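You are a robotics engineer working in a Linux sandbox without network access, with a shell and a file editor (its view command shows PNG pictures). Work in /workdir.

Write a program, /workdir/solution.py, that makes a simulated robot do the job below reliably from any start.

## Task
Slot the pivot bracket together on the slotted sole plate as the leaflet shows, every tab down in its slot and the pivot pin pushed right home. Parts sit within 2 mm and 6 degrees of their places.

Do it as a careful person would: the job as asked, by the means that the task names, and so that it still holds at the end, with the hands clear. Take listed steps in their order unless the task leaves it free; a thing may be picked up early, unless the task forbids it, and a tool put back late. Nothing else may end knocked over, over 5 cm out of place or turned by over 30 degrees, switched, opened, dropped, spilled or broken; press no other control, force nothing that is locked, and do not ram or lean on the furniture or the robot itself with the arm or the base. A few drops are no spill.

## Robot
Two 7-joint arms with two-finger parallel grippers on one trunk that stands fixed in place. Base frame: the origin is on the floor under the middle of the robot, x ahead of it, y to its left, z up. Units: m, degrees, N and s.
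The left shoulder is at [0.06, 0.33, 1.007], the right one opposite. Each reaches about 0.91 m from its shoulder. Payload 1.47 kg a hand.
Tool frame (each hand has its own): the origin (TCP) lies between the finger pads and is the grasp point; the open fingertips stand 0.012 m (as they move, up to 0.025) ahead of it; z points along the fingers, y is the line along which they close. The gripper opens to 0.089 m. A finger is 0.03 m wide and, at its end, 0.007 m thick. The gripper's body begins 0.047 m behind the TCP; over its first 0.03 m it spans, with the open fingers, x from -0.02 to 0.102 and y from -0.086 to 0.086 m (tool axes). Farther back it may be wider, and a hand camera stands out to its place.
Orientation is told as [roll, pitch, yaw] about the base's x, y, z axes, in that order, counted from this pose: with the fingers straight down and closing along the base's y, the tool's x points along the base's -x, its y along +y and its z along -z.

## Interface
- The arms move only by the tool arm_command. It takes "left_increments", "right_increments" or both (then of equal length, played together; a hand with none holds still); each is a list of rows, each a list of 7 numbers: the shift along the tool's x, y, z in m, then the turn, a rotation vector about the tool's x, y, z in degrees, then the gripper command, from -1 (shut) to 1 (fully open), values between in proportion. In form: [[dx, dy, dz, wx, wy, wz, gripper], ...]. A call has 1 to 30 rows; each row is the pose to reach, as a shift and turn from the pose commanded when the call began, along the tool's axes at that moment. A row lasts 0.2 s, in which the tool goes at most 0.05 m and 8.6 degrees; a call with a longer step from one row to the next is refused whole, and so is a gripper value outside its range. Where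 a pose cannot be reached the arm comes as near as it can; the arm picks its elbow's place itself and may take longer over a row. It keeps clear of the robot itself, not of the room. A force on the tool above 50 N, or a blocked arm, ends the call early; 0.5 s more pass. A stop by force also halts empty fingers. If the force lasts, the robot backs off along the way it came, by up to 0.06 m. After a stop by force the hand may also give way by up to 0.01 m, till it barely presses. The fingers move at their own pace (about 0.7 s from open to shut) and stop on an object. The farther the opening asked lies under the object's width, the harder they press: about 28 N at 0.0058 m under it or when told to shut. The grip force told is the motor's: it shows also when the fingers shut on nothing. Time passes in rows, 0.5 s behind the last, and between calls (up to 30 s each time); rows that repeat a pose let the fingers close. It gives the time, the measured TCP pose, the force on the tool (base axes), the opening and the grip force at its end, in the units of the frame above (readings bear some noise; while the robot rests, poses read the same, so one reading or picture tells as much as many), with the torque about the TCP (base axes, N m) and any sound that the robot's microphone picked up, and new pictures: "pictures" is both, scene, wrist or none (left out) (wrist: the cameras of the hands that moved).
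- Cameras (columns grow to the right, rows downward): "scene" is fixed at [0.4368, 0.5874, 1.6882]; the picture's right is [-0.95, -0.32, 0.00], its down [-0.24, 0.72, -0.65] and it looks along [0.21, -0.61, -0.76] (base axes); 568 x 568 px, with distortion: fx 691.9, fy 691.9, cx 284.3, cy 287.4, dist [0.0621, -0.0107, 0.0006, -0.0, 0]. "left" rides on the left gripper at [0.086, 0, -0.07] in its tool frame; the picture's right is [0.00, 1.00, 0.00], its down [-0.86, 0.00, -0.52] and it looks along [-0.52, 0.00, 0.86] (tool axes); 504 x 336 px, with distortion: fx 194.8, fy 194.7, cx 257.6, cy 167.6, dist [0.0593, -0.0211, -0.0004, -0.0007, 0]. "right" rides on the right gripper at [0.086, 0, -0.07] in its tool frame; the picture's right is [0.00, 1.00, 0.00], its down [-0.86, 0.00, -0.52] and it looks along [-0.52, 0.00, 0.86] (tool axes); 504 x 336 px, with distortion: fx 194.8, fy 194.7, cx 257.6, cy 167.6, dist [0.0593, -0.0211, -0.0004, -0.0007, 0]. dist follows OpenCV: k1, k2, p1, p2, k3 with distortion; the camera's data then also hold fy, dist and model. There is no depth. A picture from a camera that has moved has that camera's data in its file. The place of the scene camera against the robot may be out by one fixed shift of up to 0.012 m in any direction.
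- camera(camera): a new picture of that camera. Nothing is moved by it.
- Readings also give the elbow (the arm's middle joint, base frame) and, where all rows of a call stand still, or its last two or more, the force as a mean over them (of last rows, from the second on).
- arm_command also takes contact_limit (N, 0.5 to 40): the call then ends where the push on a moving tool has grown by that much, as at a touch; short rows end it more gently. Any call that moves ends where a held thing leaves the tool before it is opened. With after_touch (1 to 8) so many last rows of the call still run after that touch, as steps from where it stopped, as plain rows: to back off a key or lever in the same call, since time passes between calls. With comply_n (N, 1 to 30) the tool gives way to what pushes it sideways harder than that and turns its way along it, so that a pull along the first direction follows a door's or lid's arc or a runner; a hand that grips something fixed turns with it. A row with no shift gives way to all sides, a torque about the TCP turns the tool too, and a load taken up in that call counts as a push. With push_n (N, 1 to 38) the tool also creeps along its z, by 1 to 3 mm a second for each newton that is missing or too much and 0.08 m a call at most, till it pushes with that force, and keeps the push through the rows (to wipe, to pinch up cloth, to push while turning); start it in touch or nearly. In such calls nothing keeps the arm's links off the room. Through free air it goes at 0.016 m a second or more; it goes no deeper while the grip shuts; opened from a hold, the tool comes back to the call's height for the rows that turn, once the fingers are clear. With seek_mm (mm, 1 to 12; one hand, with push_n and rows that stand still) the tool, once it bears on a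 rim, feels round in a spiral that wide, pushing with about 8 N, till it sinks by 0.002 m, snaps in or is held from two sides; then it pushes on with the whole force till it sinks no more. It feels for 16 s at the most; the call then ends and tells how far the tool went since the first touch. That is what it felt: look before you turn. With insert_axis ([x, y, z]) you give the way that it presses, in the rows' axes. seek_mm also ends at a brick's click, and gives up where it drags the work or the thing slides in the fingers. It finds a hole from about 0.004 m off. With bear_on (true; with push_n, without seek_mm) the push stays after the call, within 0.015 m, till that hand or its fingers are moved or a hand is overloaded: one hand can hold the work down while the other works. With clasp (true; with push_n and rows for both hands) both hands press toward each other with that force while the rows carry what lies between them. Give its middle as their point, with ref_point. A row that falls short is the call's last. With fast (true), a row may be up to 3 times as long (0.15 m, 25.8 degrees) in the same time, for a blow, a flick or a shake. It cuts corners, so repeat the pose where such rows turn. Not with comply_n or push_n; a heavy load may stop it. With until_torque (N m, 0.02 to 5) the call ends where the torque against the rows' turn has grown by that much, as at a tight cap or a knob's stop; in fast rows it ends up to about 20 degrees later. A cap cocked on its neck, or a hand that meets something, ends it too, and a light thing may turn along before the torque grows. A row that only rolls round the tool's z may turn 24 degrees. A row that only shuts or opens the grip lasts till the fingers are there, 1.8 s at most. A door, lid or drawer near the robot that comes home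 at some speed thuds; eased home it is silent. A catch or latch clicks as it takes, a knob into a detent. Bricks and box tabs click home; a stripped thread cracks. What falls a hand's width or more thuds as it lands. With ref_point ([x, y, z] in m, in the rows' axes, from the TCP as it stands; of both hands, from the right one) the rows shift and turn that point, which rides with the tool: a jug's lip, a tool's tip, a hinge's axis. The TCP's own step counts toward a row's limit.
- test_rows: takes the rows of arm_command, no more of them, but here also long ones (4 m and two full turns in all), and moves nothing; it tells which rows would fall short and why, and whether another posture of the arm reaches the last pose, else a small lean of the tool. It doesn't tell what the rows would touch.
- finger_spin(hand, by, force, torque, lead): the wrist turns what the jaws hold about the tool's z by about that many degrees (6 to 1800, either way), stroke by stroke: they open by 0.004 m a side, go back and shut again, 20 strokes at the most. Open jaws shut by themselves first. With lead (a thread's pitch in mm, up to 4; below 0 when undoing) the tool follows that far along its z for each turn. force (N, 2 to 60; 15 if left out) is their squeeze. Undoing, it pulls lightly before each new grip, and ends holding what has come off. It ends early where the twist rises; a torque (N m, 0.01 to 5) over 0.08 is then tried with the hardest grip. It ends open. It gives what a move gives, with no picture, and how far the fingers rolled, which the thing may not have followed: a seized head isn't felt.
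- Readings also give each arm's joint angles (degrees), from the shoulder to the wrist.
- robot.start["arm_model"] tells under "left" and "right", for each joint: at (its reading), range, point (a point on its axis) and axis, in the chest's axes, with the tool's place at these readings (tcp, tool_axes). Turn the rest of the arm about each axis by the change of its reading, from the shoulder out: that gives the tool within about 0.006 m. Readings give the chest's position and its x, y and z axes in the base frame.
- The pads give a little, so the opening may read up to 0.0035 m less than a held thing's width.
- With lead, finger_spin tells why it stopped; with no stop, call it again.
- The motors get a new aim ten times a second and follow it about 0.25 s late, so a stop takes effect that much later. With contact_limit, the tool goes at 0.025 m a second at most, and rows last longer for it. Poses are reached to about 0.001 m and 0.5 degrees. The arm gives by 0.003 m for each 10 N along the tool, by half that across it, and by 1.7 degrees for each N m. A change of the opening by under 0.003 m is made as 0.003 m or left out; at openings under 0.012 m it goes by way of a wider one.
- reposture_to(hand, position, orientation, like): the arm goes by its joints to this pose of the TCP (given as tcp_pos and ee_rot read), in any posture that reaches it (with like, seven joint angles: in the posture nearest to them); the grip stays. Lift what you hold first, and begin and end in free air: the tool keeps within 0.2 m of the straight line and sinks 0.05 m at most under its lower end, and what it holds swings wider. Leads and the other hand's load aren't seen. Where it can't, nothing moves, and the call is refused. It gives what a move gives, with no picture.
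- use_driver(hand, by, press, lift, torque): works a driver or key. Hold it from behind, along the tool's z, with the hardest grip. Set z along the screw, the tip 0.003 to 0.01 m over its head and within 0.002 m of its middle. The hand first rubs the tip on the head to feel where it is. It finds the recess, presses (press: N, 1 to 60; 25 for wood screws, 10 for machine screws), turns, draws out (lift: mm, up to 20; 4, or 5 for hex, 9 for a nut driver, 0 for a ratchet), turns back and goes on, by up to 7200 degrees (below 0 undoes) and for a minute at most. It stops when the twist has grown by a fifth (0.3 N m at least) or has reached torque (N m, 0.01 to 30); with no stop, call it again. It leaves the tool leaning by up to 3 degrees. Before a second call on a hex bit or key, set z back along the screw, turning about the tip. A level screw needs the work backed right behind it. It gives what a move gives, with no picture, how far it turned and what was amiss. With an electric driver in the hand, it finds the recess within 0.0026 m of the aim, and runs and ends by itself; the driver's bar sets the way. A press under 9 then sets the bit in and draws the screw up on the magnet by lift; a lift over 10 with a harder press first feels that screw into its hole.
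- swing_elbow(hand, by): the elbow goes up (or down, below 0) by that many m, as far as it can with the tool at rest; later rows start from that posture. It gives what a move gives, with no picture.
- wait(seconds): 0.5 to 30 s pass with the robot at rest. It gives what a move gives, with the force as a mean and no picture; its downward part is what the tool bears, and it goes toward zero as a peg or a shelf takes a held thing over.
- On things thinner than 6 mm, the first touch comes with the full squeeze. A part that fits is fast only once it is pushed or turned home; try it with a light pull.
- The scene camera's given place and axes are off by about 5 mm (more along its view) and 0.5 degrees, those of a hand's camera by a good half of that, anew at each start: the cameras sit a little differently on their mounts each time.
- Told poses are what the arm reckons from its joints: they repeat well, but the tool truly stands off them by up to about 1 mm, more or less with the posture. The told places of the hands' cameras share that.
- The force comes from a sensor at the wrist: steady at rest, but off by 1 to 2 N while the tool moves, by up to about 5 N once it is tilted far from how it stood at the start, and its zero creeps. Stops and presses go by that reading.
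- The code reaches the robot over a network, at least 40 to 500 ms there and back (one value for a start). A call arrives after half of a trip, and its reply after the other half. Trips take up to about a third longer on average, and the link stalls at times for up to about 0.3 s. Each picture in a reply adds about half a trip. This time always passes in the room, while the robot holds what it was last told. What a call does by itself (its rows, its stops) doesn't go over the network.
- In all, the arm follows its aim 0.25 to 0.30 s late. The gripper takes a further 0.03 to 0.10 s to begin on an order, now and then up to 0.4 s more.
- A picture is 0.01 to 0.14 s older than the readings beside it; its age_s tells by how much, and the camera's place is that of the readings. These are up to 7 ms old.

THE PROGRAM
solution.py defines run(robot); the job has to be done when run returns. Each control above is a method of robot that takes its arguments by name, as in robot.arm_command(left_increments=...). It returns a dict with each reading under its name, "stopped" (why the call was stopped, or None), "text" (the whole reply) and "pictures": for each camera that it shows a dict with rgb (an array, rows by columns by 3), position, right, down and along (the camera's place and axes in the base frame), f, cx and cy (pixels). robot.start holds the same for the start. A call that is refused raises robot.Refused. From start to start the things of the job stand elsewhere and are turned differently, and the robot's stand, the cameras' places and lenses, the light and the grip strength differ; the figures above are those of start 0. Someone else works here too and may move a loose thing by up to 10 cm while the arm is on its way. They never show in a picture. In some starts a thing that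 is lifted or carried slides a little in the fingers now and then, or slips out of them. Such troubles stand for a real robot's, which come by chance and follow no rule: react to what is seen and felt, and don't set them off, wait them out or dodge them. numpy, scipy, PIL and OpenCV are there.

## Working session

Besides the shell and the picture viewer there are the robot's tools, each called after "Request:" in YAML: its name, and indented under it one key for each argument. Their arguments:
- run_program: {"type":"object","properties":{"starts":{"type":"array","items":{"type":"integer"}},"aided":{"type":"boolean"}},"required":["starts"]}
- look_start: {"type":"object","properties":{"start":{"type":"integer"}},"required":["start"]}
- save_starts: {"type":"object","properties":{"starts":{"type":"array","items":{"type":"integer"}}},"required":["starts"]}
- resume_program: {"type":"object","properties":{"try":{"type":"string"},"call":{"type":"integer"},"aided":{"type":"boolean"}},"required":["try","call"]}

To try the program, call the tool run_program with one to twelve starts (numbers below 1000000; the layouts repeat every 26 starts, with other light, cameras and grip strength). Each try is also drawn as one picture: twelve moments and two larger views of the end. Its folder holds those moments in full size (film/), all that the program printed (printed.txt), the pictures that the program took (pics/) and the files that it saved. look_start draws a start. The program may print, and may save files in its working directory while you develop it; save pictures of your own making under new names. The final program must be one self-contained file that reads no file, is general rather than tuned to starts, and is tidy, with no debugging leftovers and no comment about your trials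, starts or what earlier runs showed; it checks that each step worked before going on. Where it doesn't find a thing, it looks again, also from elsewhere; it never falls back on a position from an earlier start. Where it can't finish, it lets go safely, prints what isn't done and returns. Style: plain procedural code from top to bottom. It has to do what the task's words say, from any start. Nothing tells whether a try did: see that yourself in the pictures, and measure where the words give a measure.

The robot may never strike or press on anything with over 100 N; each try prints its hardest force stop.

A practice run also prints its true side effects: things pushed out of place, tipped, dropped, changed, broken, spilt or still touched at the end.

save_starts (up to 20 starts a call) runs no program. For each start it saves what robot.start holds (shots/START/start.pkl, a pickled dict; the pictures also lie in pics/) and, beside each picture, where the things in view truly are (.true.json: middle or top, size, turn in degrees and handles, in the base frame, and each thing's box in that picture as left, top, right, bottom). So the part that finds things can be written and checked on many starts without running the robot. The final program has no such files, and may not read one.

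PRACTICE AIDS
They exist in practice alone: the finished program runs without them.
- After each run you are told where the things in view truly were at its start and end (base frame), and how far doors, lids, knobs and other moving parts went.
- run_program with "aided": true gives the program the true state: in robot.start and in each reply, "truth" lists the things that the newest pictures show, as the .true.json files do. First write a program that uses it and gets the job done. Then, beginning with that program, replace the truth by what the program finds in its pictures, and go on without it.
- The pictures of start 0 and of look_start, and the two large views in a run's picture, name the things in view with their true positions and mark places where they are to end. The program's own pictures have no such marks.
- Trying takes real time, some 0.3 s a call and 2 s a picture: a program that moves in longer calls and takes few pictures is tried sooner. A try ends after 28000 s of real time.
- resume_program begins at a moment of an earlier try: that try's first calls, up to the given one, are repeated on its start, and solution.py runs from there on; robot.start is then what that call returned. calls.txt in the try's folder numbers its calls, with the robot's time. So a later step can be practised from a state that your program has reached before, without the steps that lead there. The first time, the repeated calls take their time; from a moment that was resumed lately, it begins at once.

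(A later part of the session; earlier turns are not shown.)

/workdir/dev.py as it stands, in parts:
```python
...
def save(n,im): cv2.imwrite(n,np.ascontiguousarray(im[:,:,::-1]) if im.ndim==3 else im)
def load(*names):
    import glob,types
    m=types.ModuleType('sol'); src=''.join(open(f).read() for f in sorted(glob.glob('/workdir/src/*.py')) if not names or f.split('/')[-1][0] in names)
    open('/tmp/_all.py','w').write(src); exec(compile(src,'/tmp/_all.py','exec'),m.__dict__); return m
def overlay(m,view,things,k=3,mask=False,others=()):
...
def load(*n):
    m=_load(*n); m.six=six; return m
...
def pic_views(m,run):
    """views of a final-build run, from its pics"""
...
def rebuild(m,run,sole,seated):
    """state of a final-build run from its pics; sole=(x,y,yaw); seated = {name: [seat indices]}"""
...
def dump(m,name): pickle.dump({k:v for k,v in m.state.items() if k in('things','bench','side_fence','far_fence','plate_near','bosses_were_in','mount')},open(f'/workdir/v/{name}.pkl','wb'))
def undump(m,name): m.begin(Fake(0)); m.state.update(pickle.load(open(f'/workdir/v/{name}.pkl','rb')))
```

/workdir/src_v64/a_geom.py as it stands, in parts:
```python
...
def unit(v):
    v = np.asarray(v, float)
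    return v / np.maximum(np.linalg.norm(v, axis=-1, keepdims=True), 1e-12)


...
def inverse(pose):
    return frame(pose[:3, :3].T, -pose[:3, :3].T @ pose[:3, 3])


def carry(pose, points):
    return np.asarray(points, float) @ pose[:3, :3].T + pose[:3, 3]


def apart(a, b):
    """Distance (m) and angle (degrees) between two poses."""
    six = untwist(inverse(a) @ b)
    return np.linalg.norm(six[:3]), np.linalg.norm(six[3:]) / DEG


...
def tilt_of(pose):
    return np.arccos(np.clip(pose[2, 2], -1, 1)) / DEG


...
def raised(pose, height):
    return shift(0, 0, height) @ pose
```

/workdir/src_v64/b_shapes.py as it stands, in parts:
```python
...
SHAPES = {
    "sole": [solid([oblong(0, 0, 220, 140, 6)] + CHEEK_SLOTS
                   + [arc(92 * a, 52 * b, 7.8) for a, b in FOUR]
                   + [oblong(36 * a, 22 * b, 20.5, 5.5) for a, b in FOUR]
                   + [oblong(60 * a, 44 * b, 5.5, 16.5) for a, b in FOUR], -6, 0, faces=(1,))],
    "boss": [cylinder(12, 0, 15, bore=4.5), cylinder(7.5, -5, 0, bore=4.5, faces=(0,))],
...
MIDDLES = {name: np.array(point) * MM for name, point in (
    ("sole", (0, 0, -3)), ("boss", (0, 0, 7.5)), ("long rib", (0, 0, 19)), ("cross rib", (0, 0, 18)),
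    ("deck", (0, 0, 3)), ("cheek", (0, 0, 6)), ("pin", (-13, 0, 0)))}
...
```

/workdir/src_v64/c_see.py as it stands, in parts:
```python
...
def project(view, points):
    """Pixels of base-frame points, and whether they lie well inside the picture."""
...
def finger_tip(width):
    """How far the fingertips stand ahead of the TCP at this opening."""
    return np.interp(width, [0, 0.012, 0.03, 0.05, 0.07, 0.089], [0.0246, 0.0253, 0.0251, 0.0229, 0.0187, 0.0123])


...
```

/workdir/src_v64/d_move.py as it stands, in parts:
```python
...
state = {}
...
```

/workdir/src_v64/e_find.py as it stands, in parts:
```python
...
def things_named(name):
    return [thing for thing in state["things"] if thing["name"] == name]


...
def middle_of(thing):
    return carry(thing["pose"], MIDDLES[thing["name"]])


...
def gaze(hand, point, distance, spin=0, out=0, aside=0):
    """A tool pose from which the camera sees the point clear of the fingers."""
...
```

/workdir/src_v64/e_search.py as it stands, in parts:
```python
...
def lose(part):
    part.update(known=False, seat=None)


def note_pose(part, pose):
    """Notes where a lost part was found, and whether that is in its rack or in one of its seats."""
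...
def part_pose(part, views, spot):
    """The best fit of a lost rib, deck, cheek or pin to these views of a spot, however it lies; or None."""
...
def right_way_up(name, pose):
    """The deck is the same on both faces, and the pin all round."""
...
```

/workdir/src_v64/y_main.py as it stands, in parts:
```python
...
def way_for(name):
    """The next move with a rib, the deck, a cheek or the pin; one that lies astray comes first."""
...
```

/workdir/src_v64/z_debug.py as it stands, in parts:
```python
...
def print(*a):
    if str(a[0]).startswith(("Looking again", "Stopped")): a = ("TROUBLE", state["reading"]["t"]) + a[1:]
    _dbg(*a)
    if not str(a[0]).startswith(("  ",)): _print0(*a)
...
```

Request:
run_program:
  starts: [350,351,352,353,354,355,356,357,358,359,360,361]

```text
start 350: the program ran to its end; ended at 1415 s after 795 calls; force stops 0; side effects: none; picture: runs/064_start350/film.png
truly, at the start (base frame, m): slotted sole plate middle [0.706, -0.028, 0.743], turned -107.0 degrees; long rib middle [0.71, 0.195, 0.771], turned -90.0 degrees; sloped cross rib middle [0.61, 0.195, 0.769], turned -90.0 degrees; round-topped cheek plate middle [0.765, -0.247, 0.799], turned -90.0 degrees; long rib middle [0.76, 0.195, 0.771], turned -90.0 degrees; sloped cross rib middle [0.66, 0.195, 0.769], turned -90.0 degrees; round-topped cheek plate middle [0.765, -0.333, 0.799], turned -90.0 degrees; narrow deck plate middle [0.67, -0.29, 0.765], turned -90.0 degrees; threaded weld boss middle [0.851, 0.026, 0.75], turned -90.0 degrees; threaded weld boss middle [0.567, 0.225, 0.75], turned 13.0 degrees; threaded weld boss middle [0.546, 0.044, 0.75], turned 4.0 degrees; threaded weld boss middle [0.616, -0.183, 0.75], turned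 82.0 degrees; pivot pin middle [0.584, -0.29, 0.764], turned 0.0 degrees; orange star knob middle [0.57, 0.585, 0.754], turned 0.0 degrees; blue stop pin middle [0.587, 0.516, 0.768], turned -90.0 degrees; red spacer block middle [0.575, 0.684, 0.75], turned -90.0 degrees
truly, at the end (base frame, m): slotted sole plate middle [0.63, -0.029, 0.743], turned -107.0 degrees; long rib middle [0.609, -0.022, 0.766], turned -107.0 degrees; sloped cross rib middle [0.612, -0.087, 0.763], turned -17.0 degrees; round-topped cheek plate middle [0.637, -0.009, 0.795], turned 163.0 degrees; long rib middle [0.652, -0.036, 0.766], turned -107.0 degrees; sloped cross rib middle [0.648, 0.028, 0.763], turned -17.0 degrees; round-topped cheek plate middle [0.624, -0.047, 0.795], turned -17.0 degrees; narrow deck plate middle [0.631, -0.029, 0.789], turned -108.0 degrees; threaded weld boss middle [0.707, 0.043, 0.751], turned -47.0 degrees; threaded weld boss middle [0.608, 0.074, 0.751], turned -48.0 degrees; threaded weld boss middle [0.553, -0.102, 0.751], turned -77.0 degrees; threaded weld boss middle [0.652, -0.133, 0.751], turned 83.0 degrees; pivot pin middle [0.63, -0.029, 0.821], turned -18.0 degrees; blue stop pin middle [0.643, 0.404, 0.768], turned -90.0 degrees; short frame tube middle [0.76, 0.401, 0.752], turned 0.0 degrees; short frame tube middle [0.76, 0.463, 0.752], turned 0.0 degrees
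Looking again: a part slipped out of the fingers
Looking again: the sole plate is not where it was
The bracket is together.

start 351: the program ran to its end; ended at 776 s after 586 calls; force stops 0; side effects: none; picture: runs/064_start351/film.png
truly, at the start (base frame, m): slotted sole plate middle [0.7, -0.047, 0.743], turned -86.0 degrees; long rib middle [0.71, 0.195, 0.771], turned -90.0 degrees; sloped cross rib middle [0.61, 0.195, 0.769], turned -90.0 degrees; round-topped cheek plate middle [0.765, -0.247, 0.799], turned -90.0 degrees; long rib middle [0.76, 0.195, 0.771], turned -90.0 degrees; sloped cross rib middle [0.66, 0.195, 0.769], turned -90.0 degrees; round-topped cheek plate middle [0.765, -0.333, 0.799], turned -90.0 degrees; narrow deck plate middle [0.67, -0.29, 0.765], turned -90.0 degrees; threaded weld boss middle [0.588, -0.024, 0.75], turned 139.0 degrees; threaded weld boss middle [0.804, 0.117, 0.75], turned 143.0 degrees; threaded weld boss middle [0.572, -0.163, 0.75], turned -124.0 degrees; threaded weld boss middle [0.562, 0.082, 0.75], turned 78.0 degrees; pivot pin middle [0.584, -0.29, 0.764], turned 0.0 degrees; blue stop pin middle [0.587, 0.404, 0.768], turned -90.0 degrees; blue stop pin middle [0.643, 0.404, 0.768], turned -90.0 degrees
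truly, at the end (base frame, m): slotted sole plate middle [0.642, -0.02, 0.743], turned -106.0 degrees; long rib middle [0.62, -0.013, 0.766], turned -106.0 degrees; sloped cross rib middle [0.625, -0.077, 0.763], turned -16.0 degrees; round-topped cheek plate middle [0.648, 0.001, 0.795], turned 164.0 degrees; long rib middle [0.663, -0.026, 0.766], turned -106.0 degrees; sloped cross rib middle [0.658, 0.038, 0.763], turned -16.0 degrees; round-topped cheek plate middle [0.636, -0.038, 0.795], turned -16.0 degrees; narrow deck plate middle [0.642, -0.019, 0.789], turned -106.0 degrees; threaded weld boss middle [0.617, 0.084, 0.751], turned 106.0 degrees; threaded weld boss middle [0.717, 0.055, 0.751], turned 159.0 degrees; threaded weld boss middle [0.665, -0.123, 0.751], turned -123.0 degrees; threaded weld boss middle [0.566, -0.093, 0.751], turned 62.0 degrees; pivot pin middle [0.642, -0.019, 0.821], turned -16.0 degrees; short frame tube middle [0.76, 0.401, 0.752], turned 0.0 degrees
The bracket is together.

start 352: the program ran to its end; ended at 1511 s after 828 calls; force stops 0; side effects: none; picture: runs/064_start352/film.png
truly, at the start (base frame, m): slotted sole plate middle [0.741, -0.087, 0.743], turned -150.0 degrees; long rib middle [0.71, 0.145, 0.771], turned -90.0 degrees; sloped cross rib middle [0.61, 0.145, 0.769], turned -90.0 degrees; round-topped cheek plate middle [0.765, -0.297, 0.799], turned -90.0 degrees; long rib middle [0.76, 0.145, 0.771], turned -90.0 degrees; sloped cross rib middle [0.66, 0.145, 0.769], turned -90.0 degrees; round-topped cheek plate middle [0.765, -0.383, 0.799], turned -90.0 degrees; narrow deck plate middle [0.67, -0.34, 0.765], turned -90.0 degrees; threaded weld boss middle [0.547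, 0.135, 0.75], turned 37.0 degrees; threaded weld boss middle [0.548, -0.043, 0.75], turned 159.0 degrees; threaded weld boss middle [0.586, -0.235, 0.75], turned -95.0 degrees; threaded weld boss middle [0.578, -0.192, 0.75], turned 85.0 degrees; pivot pin middle [0.584, -0.34, 0.764], turned 0.0 degrees; orange star knob middle [0.57, 0.535, 0.754], turned 0.0 degrees; blue stop pin middle [0.587, 0.466, 0.768], turned -90.0 degrees; red spacer block middle [0.575, 0.634, 0.75], turned -90.0 degrees
truly, at the end (base frame, m): slotted sole plate middle [0.665, -0.058, 0.743], turned -169.0 degrees; long rib middle [0.661, -0.036, 0.766], turned 11.0 degrees; sloped cross rib middle [0.606, -0.07, 0.763], turned -79.0 degrees; round-topped cheek plate middle [0.646, -0.062, 0.795], turned -79.0 degrees; long rib middle [0.669, -0.08, 0.766], turned 11.0 degrees; sloped cross rib middle [0.723, -0.047, 0.764], turned -79.0 degrees; round-topped cheek plate middle [0.685, -0.054, 0.795], turned 101.0 degrees; narrow deck plate middle [0.665, -0.058, 0.789], turned 11.0 degrees; threaded weld boss middle [0.564, -0.024, 0.751], turned 15.0 degrees; threaded weld boss middle [0.745, 0.01, 0.751], turned -145.0 degrees; threaded weld boss middle [0.764, -0.092, 0.751], turned -50.0 degrees; threaded weld boss middle [0.584, -0.127, 0.751], turned 79.0 degrees; pivot pin middle [0.665, -0.058, 0.821], turned -79.0 degrees; short frame tube middle [0.76, 0.351, 0.752], turned 0.0 degrees
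Looking again: a part slipped out of the fingers
Looking again: the boss is not where it was
Looking again: a part slipped out of the fingers
The bracket is together.

start 353: the program ran to its end; ended at 913 s after 574 calls; force stops 0; side effects: none; picture: runs/064_start353/film.png
truly, at the start (base frame, m): slotted sole plate middle [0.686, -0.065, 0.743], turned -106.0 degrees; long rib middle [0.71, 0.195, 0.771], turned -90.0 degrees; sloped cross rib middle [0.61, 0.195, 0.769], turned -90.0 degrees; round-topped cheek plate middle [0.765, -0.247, 0.799], turned -90.0 degrees; long rib middle [0.76, 0.195, 0.771], turned -90.0 degrees; sloped cross rib middle [0.66, 0.195, 0.769], turned -90.0 degrees; round-topped cheek plate middle [0.765, -0.333, 0.799], turned -90.0 degrees; narrow deck plate middle [0.67, -0.29, 0.765], turned -90.0 degrees; threaded weld boss middle [0.826, -0.152, 0.75], turned 133.0 degrees; threaded weld boss middle [0.547, 0.027, 0.75], turned 161.0 degrees; threaded weld boss middle [0.528, -0.216, 0.75], turned -32.0 degrees; threaded weld boss middle [0.644, -0.412, 0.75], turned -44.0 degrees; pivot pin middle [0.584, -0.29, 0.764], turned 0.0 degrees
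truly, at the end (base frame, m): slotted sole plate middle [0.629, -0.039, 0.743], turned -106.0 degrees; long rib middle [0.607, -0.032, 0.766], turned -107.0 degrees; sloped cross rib middle [0.612, -0.096, 0.763], turned -16.0 degrees; round-topped cheek plate middle [0.634, -0.019, 0.795], turned 163.0 degrees; long rib middle [0.65, -0.045, 0.766], turned -107.0 degrees; sloped cross rib middle [0.646, 0.019, 0.763], turned -16.0 degrees; round-topped cheek plate middle [0.623, -0.057, 0.795], turned -17.0 degrees; narrow deck plate middle [0.629, -0.038, 0.789], turned -107.0 degrees; threaded weld boss middle [0.705, 0.034, 0.751], turned 175.0 degrees; threaded weld boss middle [0.605, 0.065, 0.751], turned 131.0 degrees; threaded weld boss middle [0.553, -0.113, 0.751], turned -52.0 degrees; threaded weld boss middle [0.652, -0.142, 0.751], turned -15.0 degrees; pivot pin middle [0.629, -0.038, 0.821], turned -16.0 degrees; short frame tube middle [0.76, 0.401, 0.752], turned 0.0 degrees
Looking again: the boss is not where it was
The bracket is together.

start 354: the program ran to its end; ended at 1518 s after 787 calls; force stops 0; side effects: none; picture: runs/064_start354/film.png
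truly, at the start (base frame, m): slotted sole plate middle [0.712, -0.048, 0.743], turned -96.0 degrees; long rib middle [0.71, 0.195, 0.771], turned -90.0 degrees; sloped cross rib middle [0.61, 0.195, 0.769], turned -90.0 degrees; round-topped cheek plate middle [0.765, -0.247, 0.799], turned -90.0 degrees; long rib middle [0.76, 0.195, 0.771], turned -90.0 degrees; sloped cross rib middle [0.66, 0.195, 0.769], turned -90.0 degrees; round-topped cheek plate middle [0.765, -0.333, 0.799], turned -90.0 degrees; narrow deck plate middle [0.67, -0.29, 0.765], turned -90.0 degrees; threaded weld boss middle [0.551, 0.01, 0.75], turned -37.0 degrees; threaded weld boss middle [0.596, 0.077, 0.75], turned 7.0 degrees; threaded weld boss middle [0.823, -0.157, 0.75], turned 102.0 degrees; threaded weld boss middle [0.547, -0.079, 0.75], turned -30.0 degrees; pivot pin middle [0.584, -0.29, 0.764], turned 0.0 degrees; blue stop pin middle [0.587, 0.516, 0.768], turned -90.0 degrees; orange star knob middle [0.57, 0.585, 0.754], turned 0.0 degrees; blue stop pin middle [0.587, 0.46, 0.768], turned -90.0 degrees
truly, at the end (base frame, m): slotted sole plate middle [0.656, -0.02, 0.743], turned -96.0 degrees; long rib middle [0.633, -0.018, 0.766], turned -96.0 degrees; sloped cross rib middle [0.65, -0.08, 0.763], turned -6.0 degrees; round-topped cheek plate middle [0.787, -0.167, 0.742], turned 21.0 degrees; long rib middle [0.678, -0.023, 0.766], turned -96.0 degrees; sloped cross rib middle [0.661, 0.04, 0.763], turned -6.0 degrees; round-topped cheek plate middle [0.654, -0.04, 0.795], turned -6.0 degrees; narrow deck plate middle [0.655, -0.02, 0.789], turned -96.0 degrees; threaded weld boss middle [0.716, 0.066, 0.751], turned -30.0 degrees; threaded weld boss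 middle [0.613, 0.077, 0.751], turned -9.0 degrees; threaded weld boss middle [0.699, -0.116, 0.751], turned 66.0 degrees; threaded weld boss middle [0.595, -0.107, 0.751], turned -21.0 degrees; pivot pin middle [0.584, -0.29, 0.764], turned 0.0 degrees; blue stop pin middle [0.587, 0.404, 0.768], turned -90.0 degrees; blue stop pin middle [0.643, 0.404, 0.768], turned -90.0 degrees; short frame tube middle [0.76, 0.401, 0.752], turned 0.0 degrees
Looking again: a part slipped out of the fingers
Not seated: cheek, pin

start 355: the program ran to its end; ended at 797 s after 563 calls; force stops 0; side effects: none; picture: runs/064_start355/film.png
truly, at the start (base frame, m): slotted sole plate middle [0.713, -0.06, 0.743], turned -92.0 degrees; long rib middle [0.71, 0.195, 0.771], turned -90.0 degrees; sloped cross rib middle [0.61, 0.195, 0.769], turned -90.0 degrees; round-topped cheek plate middle [0.765, -0.247, 0.799], turned -90.0 degrees; long rib middle [0.76, 0.195, 0.771], turned -90.0 degrees; sloped cross rib middle [0.66, 0.195, 0.769], turned -90.0 degrees; round-topped cheek plate middle [0.765, -0.333, 0.799], turned -90.0 degrees; narrow deck plate middle [0.67, -0.29, 0.765], turned -90.0 degrees; threaded weld boss middle [0.651, 0.3, 0.75], turned 152.0 degrees; threaded weld boss middle [0.861, 0.002, 0.75], turned -86.0 degrees; threaded weld boss middle [0.6, -0.187, 0.75], turned 68.0 degrees; threaded weld boss middle [0.587, -0.133, 0.75], turned -112.0 degrees; pivot pin middle [0.584, -0.29, 0.764], turned 0.0 degrees
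truly, at the end (base frame, m): slotted sole plate middle [0.637, -0.031, 0.743], turned -92.0 degrees; long rib middle [0.615, -0.03, 0.766], turned -92.0 degrees; sloped cross rib middle [0.635, -0.091, 0.763], turned -2.0 degrees; round-topped cheek plate middle [0.638, -0.01, 0.795], turned 178.0 degrees; long rib middle [0.66, -0.032, 0.766], turned -92.0 degrees; sloped cross rib middle [0.639, 0.029, 0.764], turned -2.0 degrees; round-topped cheek plate middle [0.637, -0.05, 0.795], turned -2.0 degrees; narrow deck plate middle [0.637, -0.031, 0.789], turned -92.0 degrees; threaded weld boss middle [0.588, 0.063, 0.751], turned 106.0 degrees; threaded weld boss middle [0.692, 0.059, 0.751], turned -132.0 degrees; threaded weld boss middle [0.686, -0.125, 0.751], turned 64.0 degrees; threaded weld boss middle [0.583, -0.122, 0.751], turned -95.0 degrees; pivot pin middle [0.638, -0.031, 0.821], turned -2.0 degrees; blue stop pin middle [0.587, 0.404, 0.768], turned -90.0 degrees; blue stop pin middle [0.587, 0.46, 0.768], turned -90.0 degrees; blue stop pin middle [0.643, 0.404, 0.768], turned -90.0 degrees
The bracket is together.

start 356: the program ran to its end; ended at 1310 s after 941 calls; force stops 0; side effects: none; picture: runs/064_start356/film.png
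truly, at the start (base frame, m): slotted sole plate middle [0.7, -0.016, 0.743], turned -91.0 degrees; long rib middle [0.71, 0.195, 0.771], turned -90.0 degrees; sloped cross rib middle [0.61, 0.195, 0.769], turned -90.0 degrees; round-topped cheek plate middle [0.765, -0.247, 0.799], turned -90.0 degrees; long rib middle [0.76, 0.195, 0.771], turned -90.0 degrees; sloped cross rib middle [0.66, 0.195, 0.769], turned -90.0 degrees; round-topped cheek plate middle [0.765, -0.333, 0.799], turned -90.0 degrees; narrow deck plate middle [0.67, -0.29, 0.765], turned -90.0 degrees; threaded weld boss middle [0.558, 0.162, 0.75], turned -43.0 degrees; threaded weld boss middle [0.583, -0.07, 0.75], turned 179.0 degrees; threaded weld boss middle [0.815, -0.166, 0.75], turned 11.0 degrees; threaded weld boss middle [0.817, -0.33, 0.75], turned 44.0 degrees; pivot pin middle [0.584, -0.29, 0.764], turned 0.0 degrees; blue stop pin middle [0.587, 0.404, 0.768], turned -90.0 degrees; blue stop pin middle [0.643, 0.404, 0.768], turned -90.0 degrees; blue stop pin middle [0.587, 0.46, 0.768], turned -90.0 degrees
truly, at the end (base frame, m): slotted sole plate middle [0.644, -0.015, 0.743], turned -91.0 degrees; long rib middle [0.622, -0.015, 0.766], turned -91.0 degrees; sloped cross rib middle [0.643, -0.075, 0.763], turned -1.0 degrees; round-topped cheek plate middle [0.644, -0.034, 0.795], turned -1.0 degrees; long rib middle [0.667, -0.016, 0.766], turned -91.0 degrees; sloped cross rib middle [0.645, 0.045, 0.763], turned -1.0 degrees; round-topped cheek plate middle [0.645, 0.005, 0.795], turned -1.0 degrees; narrow deck plate middle [0.644, -0.015, 0.789], turned -91.0 degrees; threaded weld boss middle [0.594, 0.078, 0.751], turned -73.0 degrees; threaded weld boss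 middle [0.591, -0.107, 0.751], turned -166.0 degrees; threaded weld boss middle [0.697, 0.076, 0.751], turned 18.0 degrees; threaded weld boss middle [0.695, -0.108, 0.751], turned 73.0 degrees; pivot pin middle [0.644, -0.015, 0.821], turned -1.0 degrees; short frame tube middle [0.76, 0.401, 0.752], turned 0.0 degrees
Looking again: a part slipped out of the fingers
Looking again: the sole plate is not where it was
The bracket is together.

start 357: the program ran to its end; ended at 1116 s after 623 calls; force stops 0; side effects: none; picture: runs/064_start357/film.png
truly, at the start (base frame, m): slotted sole plate middle [0.697, -0.044, 0.743], turned 99.0 degrees; long rib middle [0.71, 0.195, 0.771], turned -90.0 degrees; sloped cross rib middle [0.61, 0.195, 0.769], turned -90.0 degrees; round-topped cheek plate middle [0.765, -0.247, 0.799], turned -90.0 degrees; long rib middle [0.76, 0.195, 0.771], turned -90.0 degrees; sloped cross rib middle [0.66, 0.195, 0.769], turned -90.0 degrees; round-topped cheek plate middle [0.765, -0.333, 0.799], turned -90.0 degrees; narrow deck plate middle [0.67, -0.29, 0.765], turned -90.0 degrees; threaded weld boss middle [0.827, 0.24, 0.75], turned -128.0 degrees; threaded weld boss middle [0.729, -0.279, 0.75], turned -145.0 degrees; threaded weld boss middle [0.546, 0.19, 0.75], turned -122.0 degrees; threaded weld boss middle [0.565, -0.032, 0.75], turned -126.0 degrees; pivot pin middle [0.584, -0.29, 0.764], turned 0.0 degrees
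truly, at the end (base frame, m): slotted sole plate middle [0.641, -0.016, 0.743], turned 100.0 degrees; long rib middle [0.618, -0.019, 0.766], turned -80.0 degrees; sloped cross rib middle [0.63, 0.043, 0.764], turned 10.0 degrees; round-topped cheek plate middle [0.637, 0.005, 0.795], turned -171.0 degrees; long rib middle [0.663, -0.012, 0.766], turned -81.0 degrees; sloped cross rib middle [0.65, -0.075, 0.763], turned 10.0 degrees; round-topped cheek plate middle [0.644, -0.034, 0.795], turned 10.0 degrees; narrow deck plate middle [0.64, -0.015, 0.789], turned -80.0 degrees; threaded weld boss middle [0.676, 0.084, 0.751], turned -122.0 degrees; threaded weld boss middle [0.707, -0.098, 0.751], turned -137.0 degrees; threaded weld boss middle [0.574, 0.066, 0.751], turned -158.0 degrees; threaded weld boss middle [0.604, -0.116, 0.751], turned -103.0 degrees; pivot pin middle [0.641, -0.015, 0.821], turned 10.0 degrees; blue stop pin middle [0.643, 0.404, 0.768], turned -90.0 degrees; short frame tube middle [0.76, 0.401, 0.752], turned 0.0 degrees
The bracket is together.

start 358: the program ran to its end; ended at 942 s after 607 calls; force stops 0; side effects: none; picture: runs/064_start358/film.png
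truly, at the start (base frame, m): slotted sole plate middle [0.715, -0.028, 0.743], turned -84.0 degrees; long rib middle [0.71, 0.195, 0.771], turned -90.0 degrees; sloped cross rib middle [0.61, 0.195, 0.769], turned -90.0 degrees; round-topped cheek plate middle [0.765, -0.247, 0.799], turned -90.0 degrees; long rib middle [0.76, 0.195, 0.771], turned -90.0 degrees; sloped cross rib middle [0.66, 0.195, 0.769], turned -90.0 degrees; round-topped cheek plate middle [0.765, -0.333, 0.799], turned -90.0 degrees; narrow deck plate middle [0.67, -0.29, 0.765], turned -90.0 degrees; threaded weld boss middle [0.538, 0.089, 0.75], turned 170.0 degrees; threaded weld boss middle [0.588, 0.073, 0.75], turned 180.0 degrees; threaded weld boss middle [0.842, -0.103, 0.75], turned -170.0 degrees; threaded weld boss middle [0.555, -0.101, 0.75], turned 14.0 degrees; pivot pin middle [0.584, -0.29, 0.764], turned 0.0 degrees; blue stop pin middle [0.587, 0.404, 0.768], turned -90.0 degrees; blue stop pin middle [0.643, 0.404, 0.768], turned -90.0 degrees
truly, at the end (base frame, m): slotted sole plate middle [0.639, -0.029, 0.743], turned -84.0 degrees; long rib middle [0.617, -0.031, 0.766], turned -84.0 degrees; sloped cross rib middle [0.646, -0.089, 0.763], turned 7.0 degrees; round-topped cheek plate middle [0.637, -0.008, 0.795], turned -173.0 degrees; long rib middle [0.662, -0.026, 0.766], turned -84.0 degrees; sloped cross rib middle [0.632, 0.031, 0.763], turned 6.0 degrees; round-topped cheek plate middle [0.641, -0.048, 0.795], turned 7.0 degrees; narrow deck plate middle [0.639, -0.029, 0.789], turned -84.0 degrees; threaded weld boss middle [0.577, 0.056, 0.751], turned 158.0 degrees; threaded weld boss middle [0.681, 0.068, 0.751], turned 176.0 degrees; threaded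 weld boss middle [0.701, -0.115, 0.751], turned -121.0 degrees; threaded weld boss middle [0.597, -0.127, 0.751], turned 21.0 degrees; pivot pin middle [0.639, -0.029, 0.821], turned 7.0 degrees; blue stop pin middle [0.587, 0.404, 0.768], turned -90.0 degrees; blue stop pin middle [0.643, 0.404, 0.768], turned -90.0 degrees; short frame tube middle [0.76, 0.401, 0.752], turned 0.0 degrees
The bracket is together.

start 359: the program ran to its end; ended at 1045 s after 637 calls; force stops 0; side effects: none; picture: runs/064_start359/film.png
truly, at the start (base frame, m): slotted sole plate middle [0.654, -0.064, 0.743], turned 10.0 degrees; long rib middle [0.71, 0.195, 0.771], turned -90.0 degrees; sloped cross rib middle [0.61, 0.195, 0.769], turned -90.0 degrees; round-topped cheek plate middle [0.765, -0.247, 0.799], turned -90.0 degrees; long rib middle [0.76, 0.195, 0.771], turned -90.0 degrees; sloped cross rib middle [0.66, 0.195, 0.769], turned -90.0 degrees; round-topped cheek plate middle [0.765, -0.333, 0.799], turned -90.0 degrees; narrow deck plate middle [0.67, -0.29, 0.765], turned -90.0 degrees; threaded weld boss middle [0.839, -0.216, 0.75], turned 10.0 degrees; threaded weld boss middle [0.697, 0.083, 0.75], turned -176.0 degrees; threaded weld boss middle [0.832, -0.074, 0.75], turned 35.0 degrees; threaded weld boss middle [0.604, 0.077, 0.75], turned -3.0 degrees; pivot pin middle [0.584, -0.29, 0.764], turned 0.0 degrees; orange star knob middle [0.57, 0.585, 0.754], turned 0.0 degrees; blue stop pin middle [0.587, 0.516, 0.768], turned -90.0 degrees; red spacer block middle [0.575, 0.684, 0.75], turned -90.0 degrees
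truly, at the end (base frame, m): slotted sole plate middle [0.637, -0.036, 0.743], turned 10.0 degrees; long rib middle [0.641, -0.058, 0.766], turned 10.0 degrees; sloped cross rib middle [0.578, -0.047, 0.763], turned -80.0 degrees; round-topped cheek plate middle [0.658, -0.033, 0.795], turned -80.0 degrees; long rib middle [0.633, -0.014, 0.766], turned 10.0 degrees; sloped cross rib middle [0.696, -0.025, 0.763], turned -80.0 degrees; round-topped cheek plate middle [0.618, -0.04, 0.795], turned 100.0 degrees; narrow deck plate middle [0.638, -0.036, 0.789], turned -170.0 degrees; threaded weld boss middle [0.737, -0.071, 0.751], turned 41.0 degrees; threaded weld boss middle [0.537, -0.001, 0.751], turned 120.0 degrees; threaded weld boss middle [0.719, 0.031, 0.751], turned 11.0 degrees; threaded weld boss middle [0.555, -0.104, 0.751], turned 21.0 degrees; pivot pin middle [0.638, -0.036, 0.821], turned -79.0 degrees; blue stop pin middle [0.587, 0.404, 0.768], turned -90.0 degrees; blue stop pin middle [0.587, 0.46, 0.768], turned -90.0 degrees; blue stop pin middle [0.643, 0.404, 0.768], turned -90.0 degrees
Looking again: the boss is not where it was
The bracket is together.

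start 360: the program ran to its end; ended at 1355 s after 813 calls; force stops 1, the hardest at 50 N; side effects: none; picture: runs/064_start360/film.png
truly, at the start (base frame, m): slotted sole plate middle [0.738, -0.084, 0.743], turned -81.0 degrees; long rib middle [0.71, 0.195, 0.771], turned -90.0 degrees; sloped cross rib middle [0.61, 0.195, 0.769], turned -90.0 degrees; round-topped cheek plate middle [0.765, -0.247, 0.799], turned -90.0 degrees; long rib middle [0.76, 0.195, 0.771], turned -90.0 degrees; sloped cross rib middle [0.66, 0.195, 0.769], turned -90.0 degrees; round-topped cheek plate middle [0.765, -0.333, 0.799], turned -90.0 degrees; narrow deck plate middle [0.67, -0.29, 0.765], turned -90.0 degrees; threaded weld boss middle [0.579, -0.042, 0.75], turned -128.0 degrees; threaded weld boss middle [0.56, 0.006, 0.75], turned -3.0 degrees; threaded weld boss middle [0.866, -0.152, 0.75], turned 0.0 degrees; threaded weld boss middle [0.728, 0.076, 0.75], turned -176.0 degrees; pivot pin middle [0.584, -0.29, 0.764], turned 0.0 degrees; blue stop pin middle [0.587, 0.516, 0.768], turned -90.0 degrees; blue stop pin middle [0.587, 0.46, 0.768], turned -90.0 degrees; orange star knob middle [0.57, 0.585, 0.754], turned 0.0 degrees
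truly, at the end (base frame, m): slotted sole plate middle [0.641, -0.057, 0.743], turned -100.0 degrees; long rib middle [0.619, -0.053, 0.766], turned -100.0 degrees; sloped cross rib middle [0.631, -0.116, 0.763], turned -10.0 degrees; round-topped cheek plate middle [0.644, -0.036, 0.795], turned 170.0 degrees; long rib middle [0.663, -0.06, 0.766], turned -100.0 degrees; sloped cross rib middle [0.651, 0.002, 0.763], turned -10.0 degrees; round-topped cheek plate middle [0.637, -0.076, 0.795], turned -10.0 degrees; narrow deck plate middle [0.641, -0.056, 0.789], turned -100.0 degrees; threaded weld boss middle [0.605, 0.043, 0.751], turned -135.0 degrees; threaded weld boss middle [0.574, -0.139, 0.751], turned 1.0 degrees; threaded weld boss middle [0.677, -0.156, 0.751], turned 50.0 degrees; threaded weld boss middle [0.707, 0.025, 0.751], turned -180.0 degrees; pivot pin middle [0.641, -0.056, 0.821], turned -10.0 degrees; short frame tube middle [0.76, 0.401, 0.752], turned 0.0 degrees
Looking again: the boss could not be put in (stopped in row 1 (left hand): the force on the tool passed its limit at 50 N (the readings are from after the stop))
The bracket is together.

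start 361: the program ran to its end; ended at 1219 s after 821 calls; force stops 0; side effects: none; picture: runs/064_start361/film.png
truly, at the start (base frame, m): slotted sole plate middle [0.715, -0.064, 0.743], turned 151.0 degrees; long rib middle [0.71, 0.195, 0.771], turned -90.0 degrees; sloped cross rib middle [0.61, 0.195, 0.769], turned -90.0 degrees; round-topped cheek plate middle [0.765, -0.247, 0.799], turned -90.0 degrees; long rib middle [0.76, 0.195, 0.771], turned -90.0 degrees; sloped cross rib middle [0.66, 0.195, 0.769], turned -90.0 degrees; round-topped cheek plate middle [0.765, -0.333, 0.799], turned -90.0 degrees; narrow deck plate middle [0.67, -0.29, 0.765], turned -90.0 degrees; threaded weld boss middle [0.878, 0.268, 0.75], turned 165.0 degrees; threaded weld boss middle [0.55, -0.201, 0.75], turned -120.0 degrees; threaded weld boss middle [0.611, 0.082, 0.75], turned 17.0 degrees; threaded weld boss middle [0.55, 0.081, 0.75], turned 59.0 degrees; pivot pin middle [0.584, -0.29, 0.764], turned 0.0 degrees; blue stop pin middle [0.587, 0.516, 0.768], turned -90.0 degrees; blue stop pin middle [0.587, 0.46, 0.768], turned -90.0 degrees; orange star knob middle [0.57, 0.585, 0.754], turned 0.0 degrees
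truly, at the end (base frame, m): slotted sole plate middle [0.651, -0.008, 0.743], turned 165.0 degrees; long rib middle [0.645, -0.03, 0.766], turned -15.0 degrees; sloped cross rib middle [0.593, 0.007, 0.763], turned -105.0 degrees; round-topped cheek plate middle [0.671, -0.014, 0.795], turned -105.0 degrees; long rib middle [0.657, 0.013, 0.766], turned -15.0 degrees; sloped cross rib middle [0.708, -0.024, 0.763], turned 75.0 degrees; round-topped cheek plate middle [0.632, -0.003, 0.795], turned 75.0 degrees; narrow deck plate middle [0.651, -0.008, 0.789], turned 165.0 degrees; threaded weld boss middle [0.753, 0.018, 0.751], turned 104.0 degrees; threaded weld boss middle [0.548, -0.034, 0.751], turned -120.0 degrees; threaded weld boss middle [0.576, 0.066, 0.751], turned -15.0 degrees; threaded weld boss middle [0.725, -0.083, 0.751], turned 31.0 degrees; pivot pin middle [0.651, -0.008, 0.821], turned -105.0 degrees; blue stop pin middle [0.587, 0.404, 0.768], turned -90.0 degrees; blue stop pin middle [0.587, 0.46, 0.768], turned -90.0 degrees; blue stop pin middle [0.643, 0.404, 0.768], turned -90.0 degrees
Looking again: the fingers missed the boss
The bracket is together.
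```

```bash
cd /workdir && export OMP_NUM_THREADS=1 && cat > aims.py <<'E'
from dev import *
def aim(m,vs):
    A=np.zeros((3,3)); b=np.zeros(3)
    for v in vs:
        g=m.gaze(v['hand'],np.array([.6,0,.75]),.25,0,0,0); d=m.unit(m.carry(m.inverse(g@m.MOUNT),[.6,0,.75]))
        P=v['tool']@m.MOUNT; w=P[:3,:3]@d; Q=np.eye(3)-np.outer(w,w); A+=Q; b+=Q@P[:3,3]
    return np.linalg.solve(A,b),max(np.linalg.norm(np.cross(np.linalg.solve(A,b)-(v['tool']@m.MOUNT)[:3,3],(v['tool']@m.MOUNT)[:3,:3]@d)) for v in vs)
def groups(m,V):
    out=[];k=0
    while k<len(V):
        n=1
        while k+n<len(V) and aim(m,V[k:k+max(n+1,3)])[1]<.0015: n+=1
        out.append((V[k:k+n],aim(m,V[k:k+n])[0] if n>2 else None)); k+=n
    return out
E
cat > q.py <<'E'
from aims import *
m=load(*'abcdefghy'); m.print=lambda *a,**k:None
V=rebuild(m,'064_start354',(0.656,-0.02,-96),{'boss':[0,1,2,3],'long rib':[0,1],'cross rib':[0,1],'deck':[0],'cheek':[0]})
dump(m,'064_start354'); print(m.state['far_fence'],m.state['bench'])
for vs,p in groups(m,[v for v in V if v['call']>480]): print(vs[0]['call'],len(vs),vs[0]['hand'][0],np.round((p if p is not None else vs[0]['tool'][:3,3])*1000),end='; ')
E
python3 q.py
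```

```text
0.82 0.7396973811155866
501 1 r [654. -42. 872.]; 505 1 r [ 765. -250.  885.]; 517 4 l [ 751. -162.  751.]; 527 1 r [ 741. -231.  865.]; 531 1 r [ 718. -185.  878.]; 536 6 l [656. -20. 756.]; 562 1 l [ 726. -150.  867.]; 566 1 r [ 728. -188.  869.]; 568 1 r [ 744. -247.  853.]; 571 3 r [ 784. -175.  756.]; 581 3 l [654. -19. 755.]; 589 3 r [656. -21. 755.]; 607 6 l [ 782. -175.  753.]; 626 3 l [655. -19. 756.]; 634 3 r [657. -21. 754.]; 653 6 l [ 778. -161.  754.]; 673 3 l [656. -19. 756.]; 682 3 r [657. -22. 756.]; 700 5 l [ 785. -164.  752.]; 715 1 r [ 753. -187.  878.]; 720 6 l [656. -20. 756.]; 747 6 l [ 785. -164.  753.]; 765 4 l [656. -19. 757.]; 776 1 r [ 692. -107.  915.]; 780 1 r [631. -50. 878.]; 792 4 l [ 787. -163.  752.]; 804 1 r [ 771. -245.  855.]; 806 1 r [ 755. -186.  878.]; 811 1 l [603.  11. 871.]; 813 5 l [657. -20. 756.]; 830 5 l [ 787. -164.  752.]; 846 1 r [ 754. -186.  877.]; 
```

```bash
cd /workdir && export OMP_NUM_THREADS=1 && cat > q.py <<'E'
from aims import *
m=load(*'abcdefghy'); m.print=lambda *a,**k:None
undump(m,'064_start354'); S=m.state
V=pic_views(m,'064_start354')
for v in V: v['pose']=v['tool']@S['mount'][v['hand']]
c0,c1=m.things_named('cheek'); ims=[]; poses=[]
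for a,b in ((517,531),(560,580),(607,625),(653,672),(700,715),(747,764),(792,806),(830,846)):
    vs=[v for v in V if a<=v['call']<=b]; m.lose(c1); S['far_fence']=.82
    c1['pose']=poses[-1] if poses else m.raised(c0['pose'],.1)
    f=m.part_pose(c1,vs,np.array([.78,-.17,.755])); m.note_pose(c1,m.right_way_up('cheek',f['pose'])); poses.append(c1['pose'])
    c1['moves']=0; w=m.way_for('cheek')
    mid=m.middle_of(c1)
    d=''
    if w and 'tools' in w: d=('drag',w['hand'],len(w['tools']),w['gap'],round(180-m.tilt_of(w['tools'][0])),np.round((m.carry(w['goal'],m.MIDDLES['cheek'])-mid)*1000),round(m.apart(w['goal'],c1['pose'])[1]),'tip',np.round(m.carry(m.inverse(c1['pose'])@w['tools'][0],[-.015,0,m.finger_tip(w['gap'])])*1000))
    elif w: d=('relay' if 'meeting' in w else 'lay',w['hand'],round(w['cost'],1),np.round(w['goal'][:3,3]*1000))
    print(a,round(f['match'],2),np.round(mid*1000),'long axis',np.round(c1['pose'][:3,2],2),'face',round(c1['pose'][2,1],2),*d)
    v=vs[-1]; c=m.project(v,mid)[0]*2
    ims.append(cv2.getRectSubPix(overlay(m,v,[(m.SHAPES['cheek'],c1['pose'])],k=2),(380,380),(float(c[0]),float(c[1]))))
save('v/a.png',np.vstack([np.hstack(ims[:4]),np.hstack(ims[4:])]))
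pickle.dump(poses,open('v/p354.pkl','wb')); dump(m,'064_start354')
E
python3 q.py
```

```text
517 0.74 [ 797. -175.  744.] long axis [-0.18  0.98  0.01] face 1.0 drag right 4 0.024 28 [-12.  -0.  -1.] 24 tip [-0.  3.  6.]
560 0.74 [ 794. -175.  743.] long axis [-0.21  0.98  0.02] face 1.0 drag right 4 0.024 28 [-12.   0.  -1.] 24 tip [-0.  3.  6.]
607 0.71 [ 789. -173.  743.] long axis [-0.31  0.95  0.01] face 1.0 drag right 3 0.024 15 [-12.  12.  -0.] 12 tip [-0.  3.  6.]
653 0.73 [ 785. -165.  743.] long axis [-0.34  0.94  0.02] face 1.0 drag right 3 0.024 15 [-12.  12.  -0.] 12 tip [-0.  3.  6.]
700 0.72 [ 784. -164.  743.] long axis [-0.35  0.94  0.02] face -1.0 drag right 2 0.024 15 [ 0.  0. -0.] 12 tip [ 0. -3.  6.]
747 0.73 [ 786. -164.  743.] long axis [-0.35  0.94  0.01] face 1.0 drag right 3 0.024 15 [-12.  12.  -1.] 12 tip [-0.  3.  6.]
792 0.74 [ 786. -165.  743.] long axis [-0.36  0.93  0.01] face 1.0 drag right 3 0.024 15 [-12.  12.  -0.] 12 tip [-0.  3.  6.]
830 0.75 [ 786. -164.  743.] long axis [-0.35  0.94  0.01] face 1.0 drag right 3 0.024 15 [-12.  12.  -0.] 12 tip [-0.  3.  6.]
```

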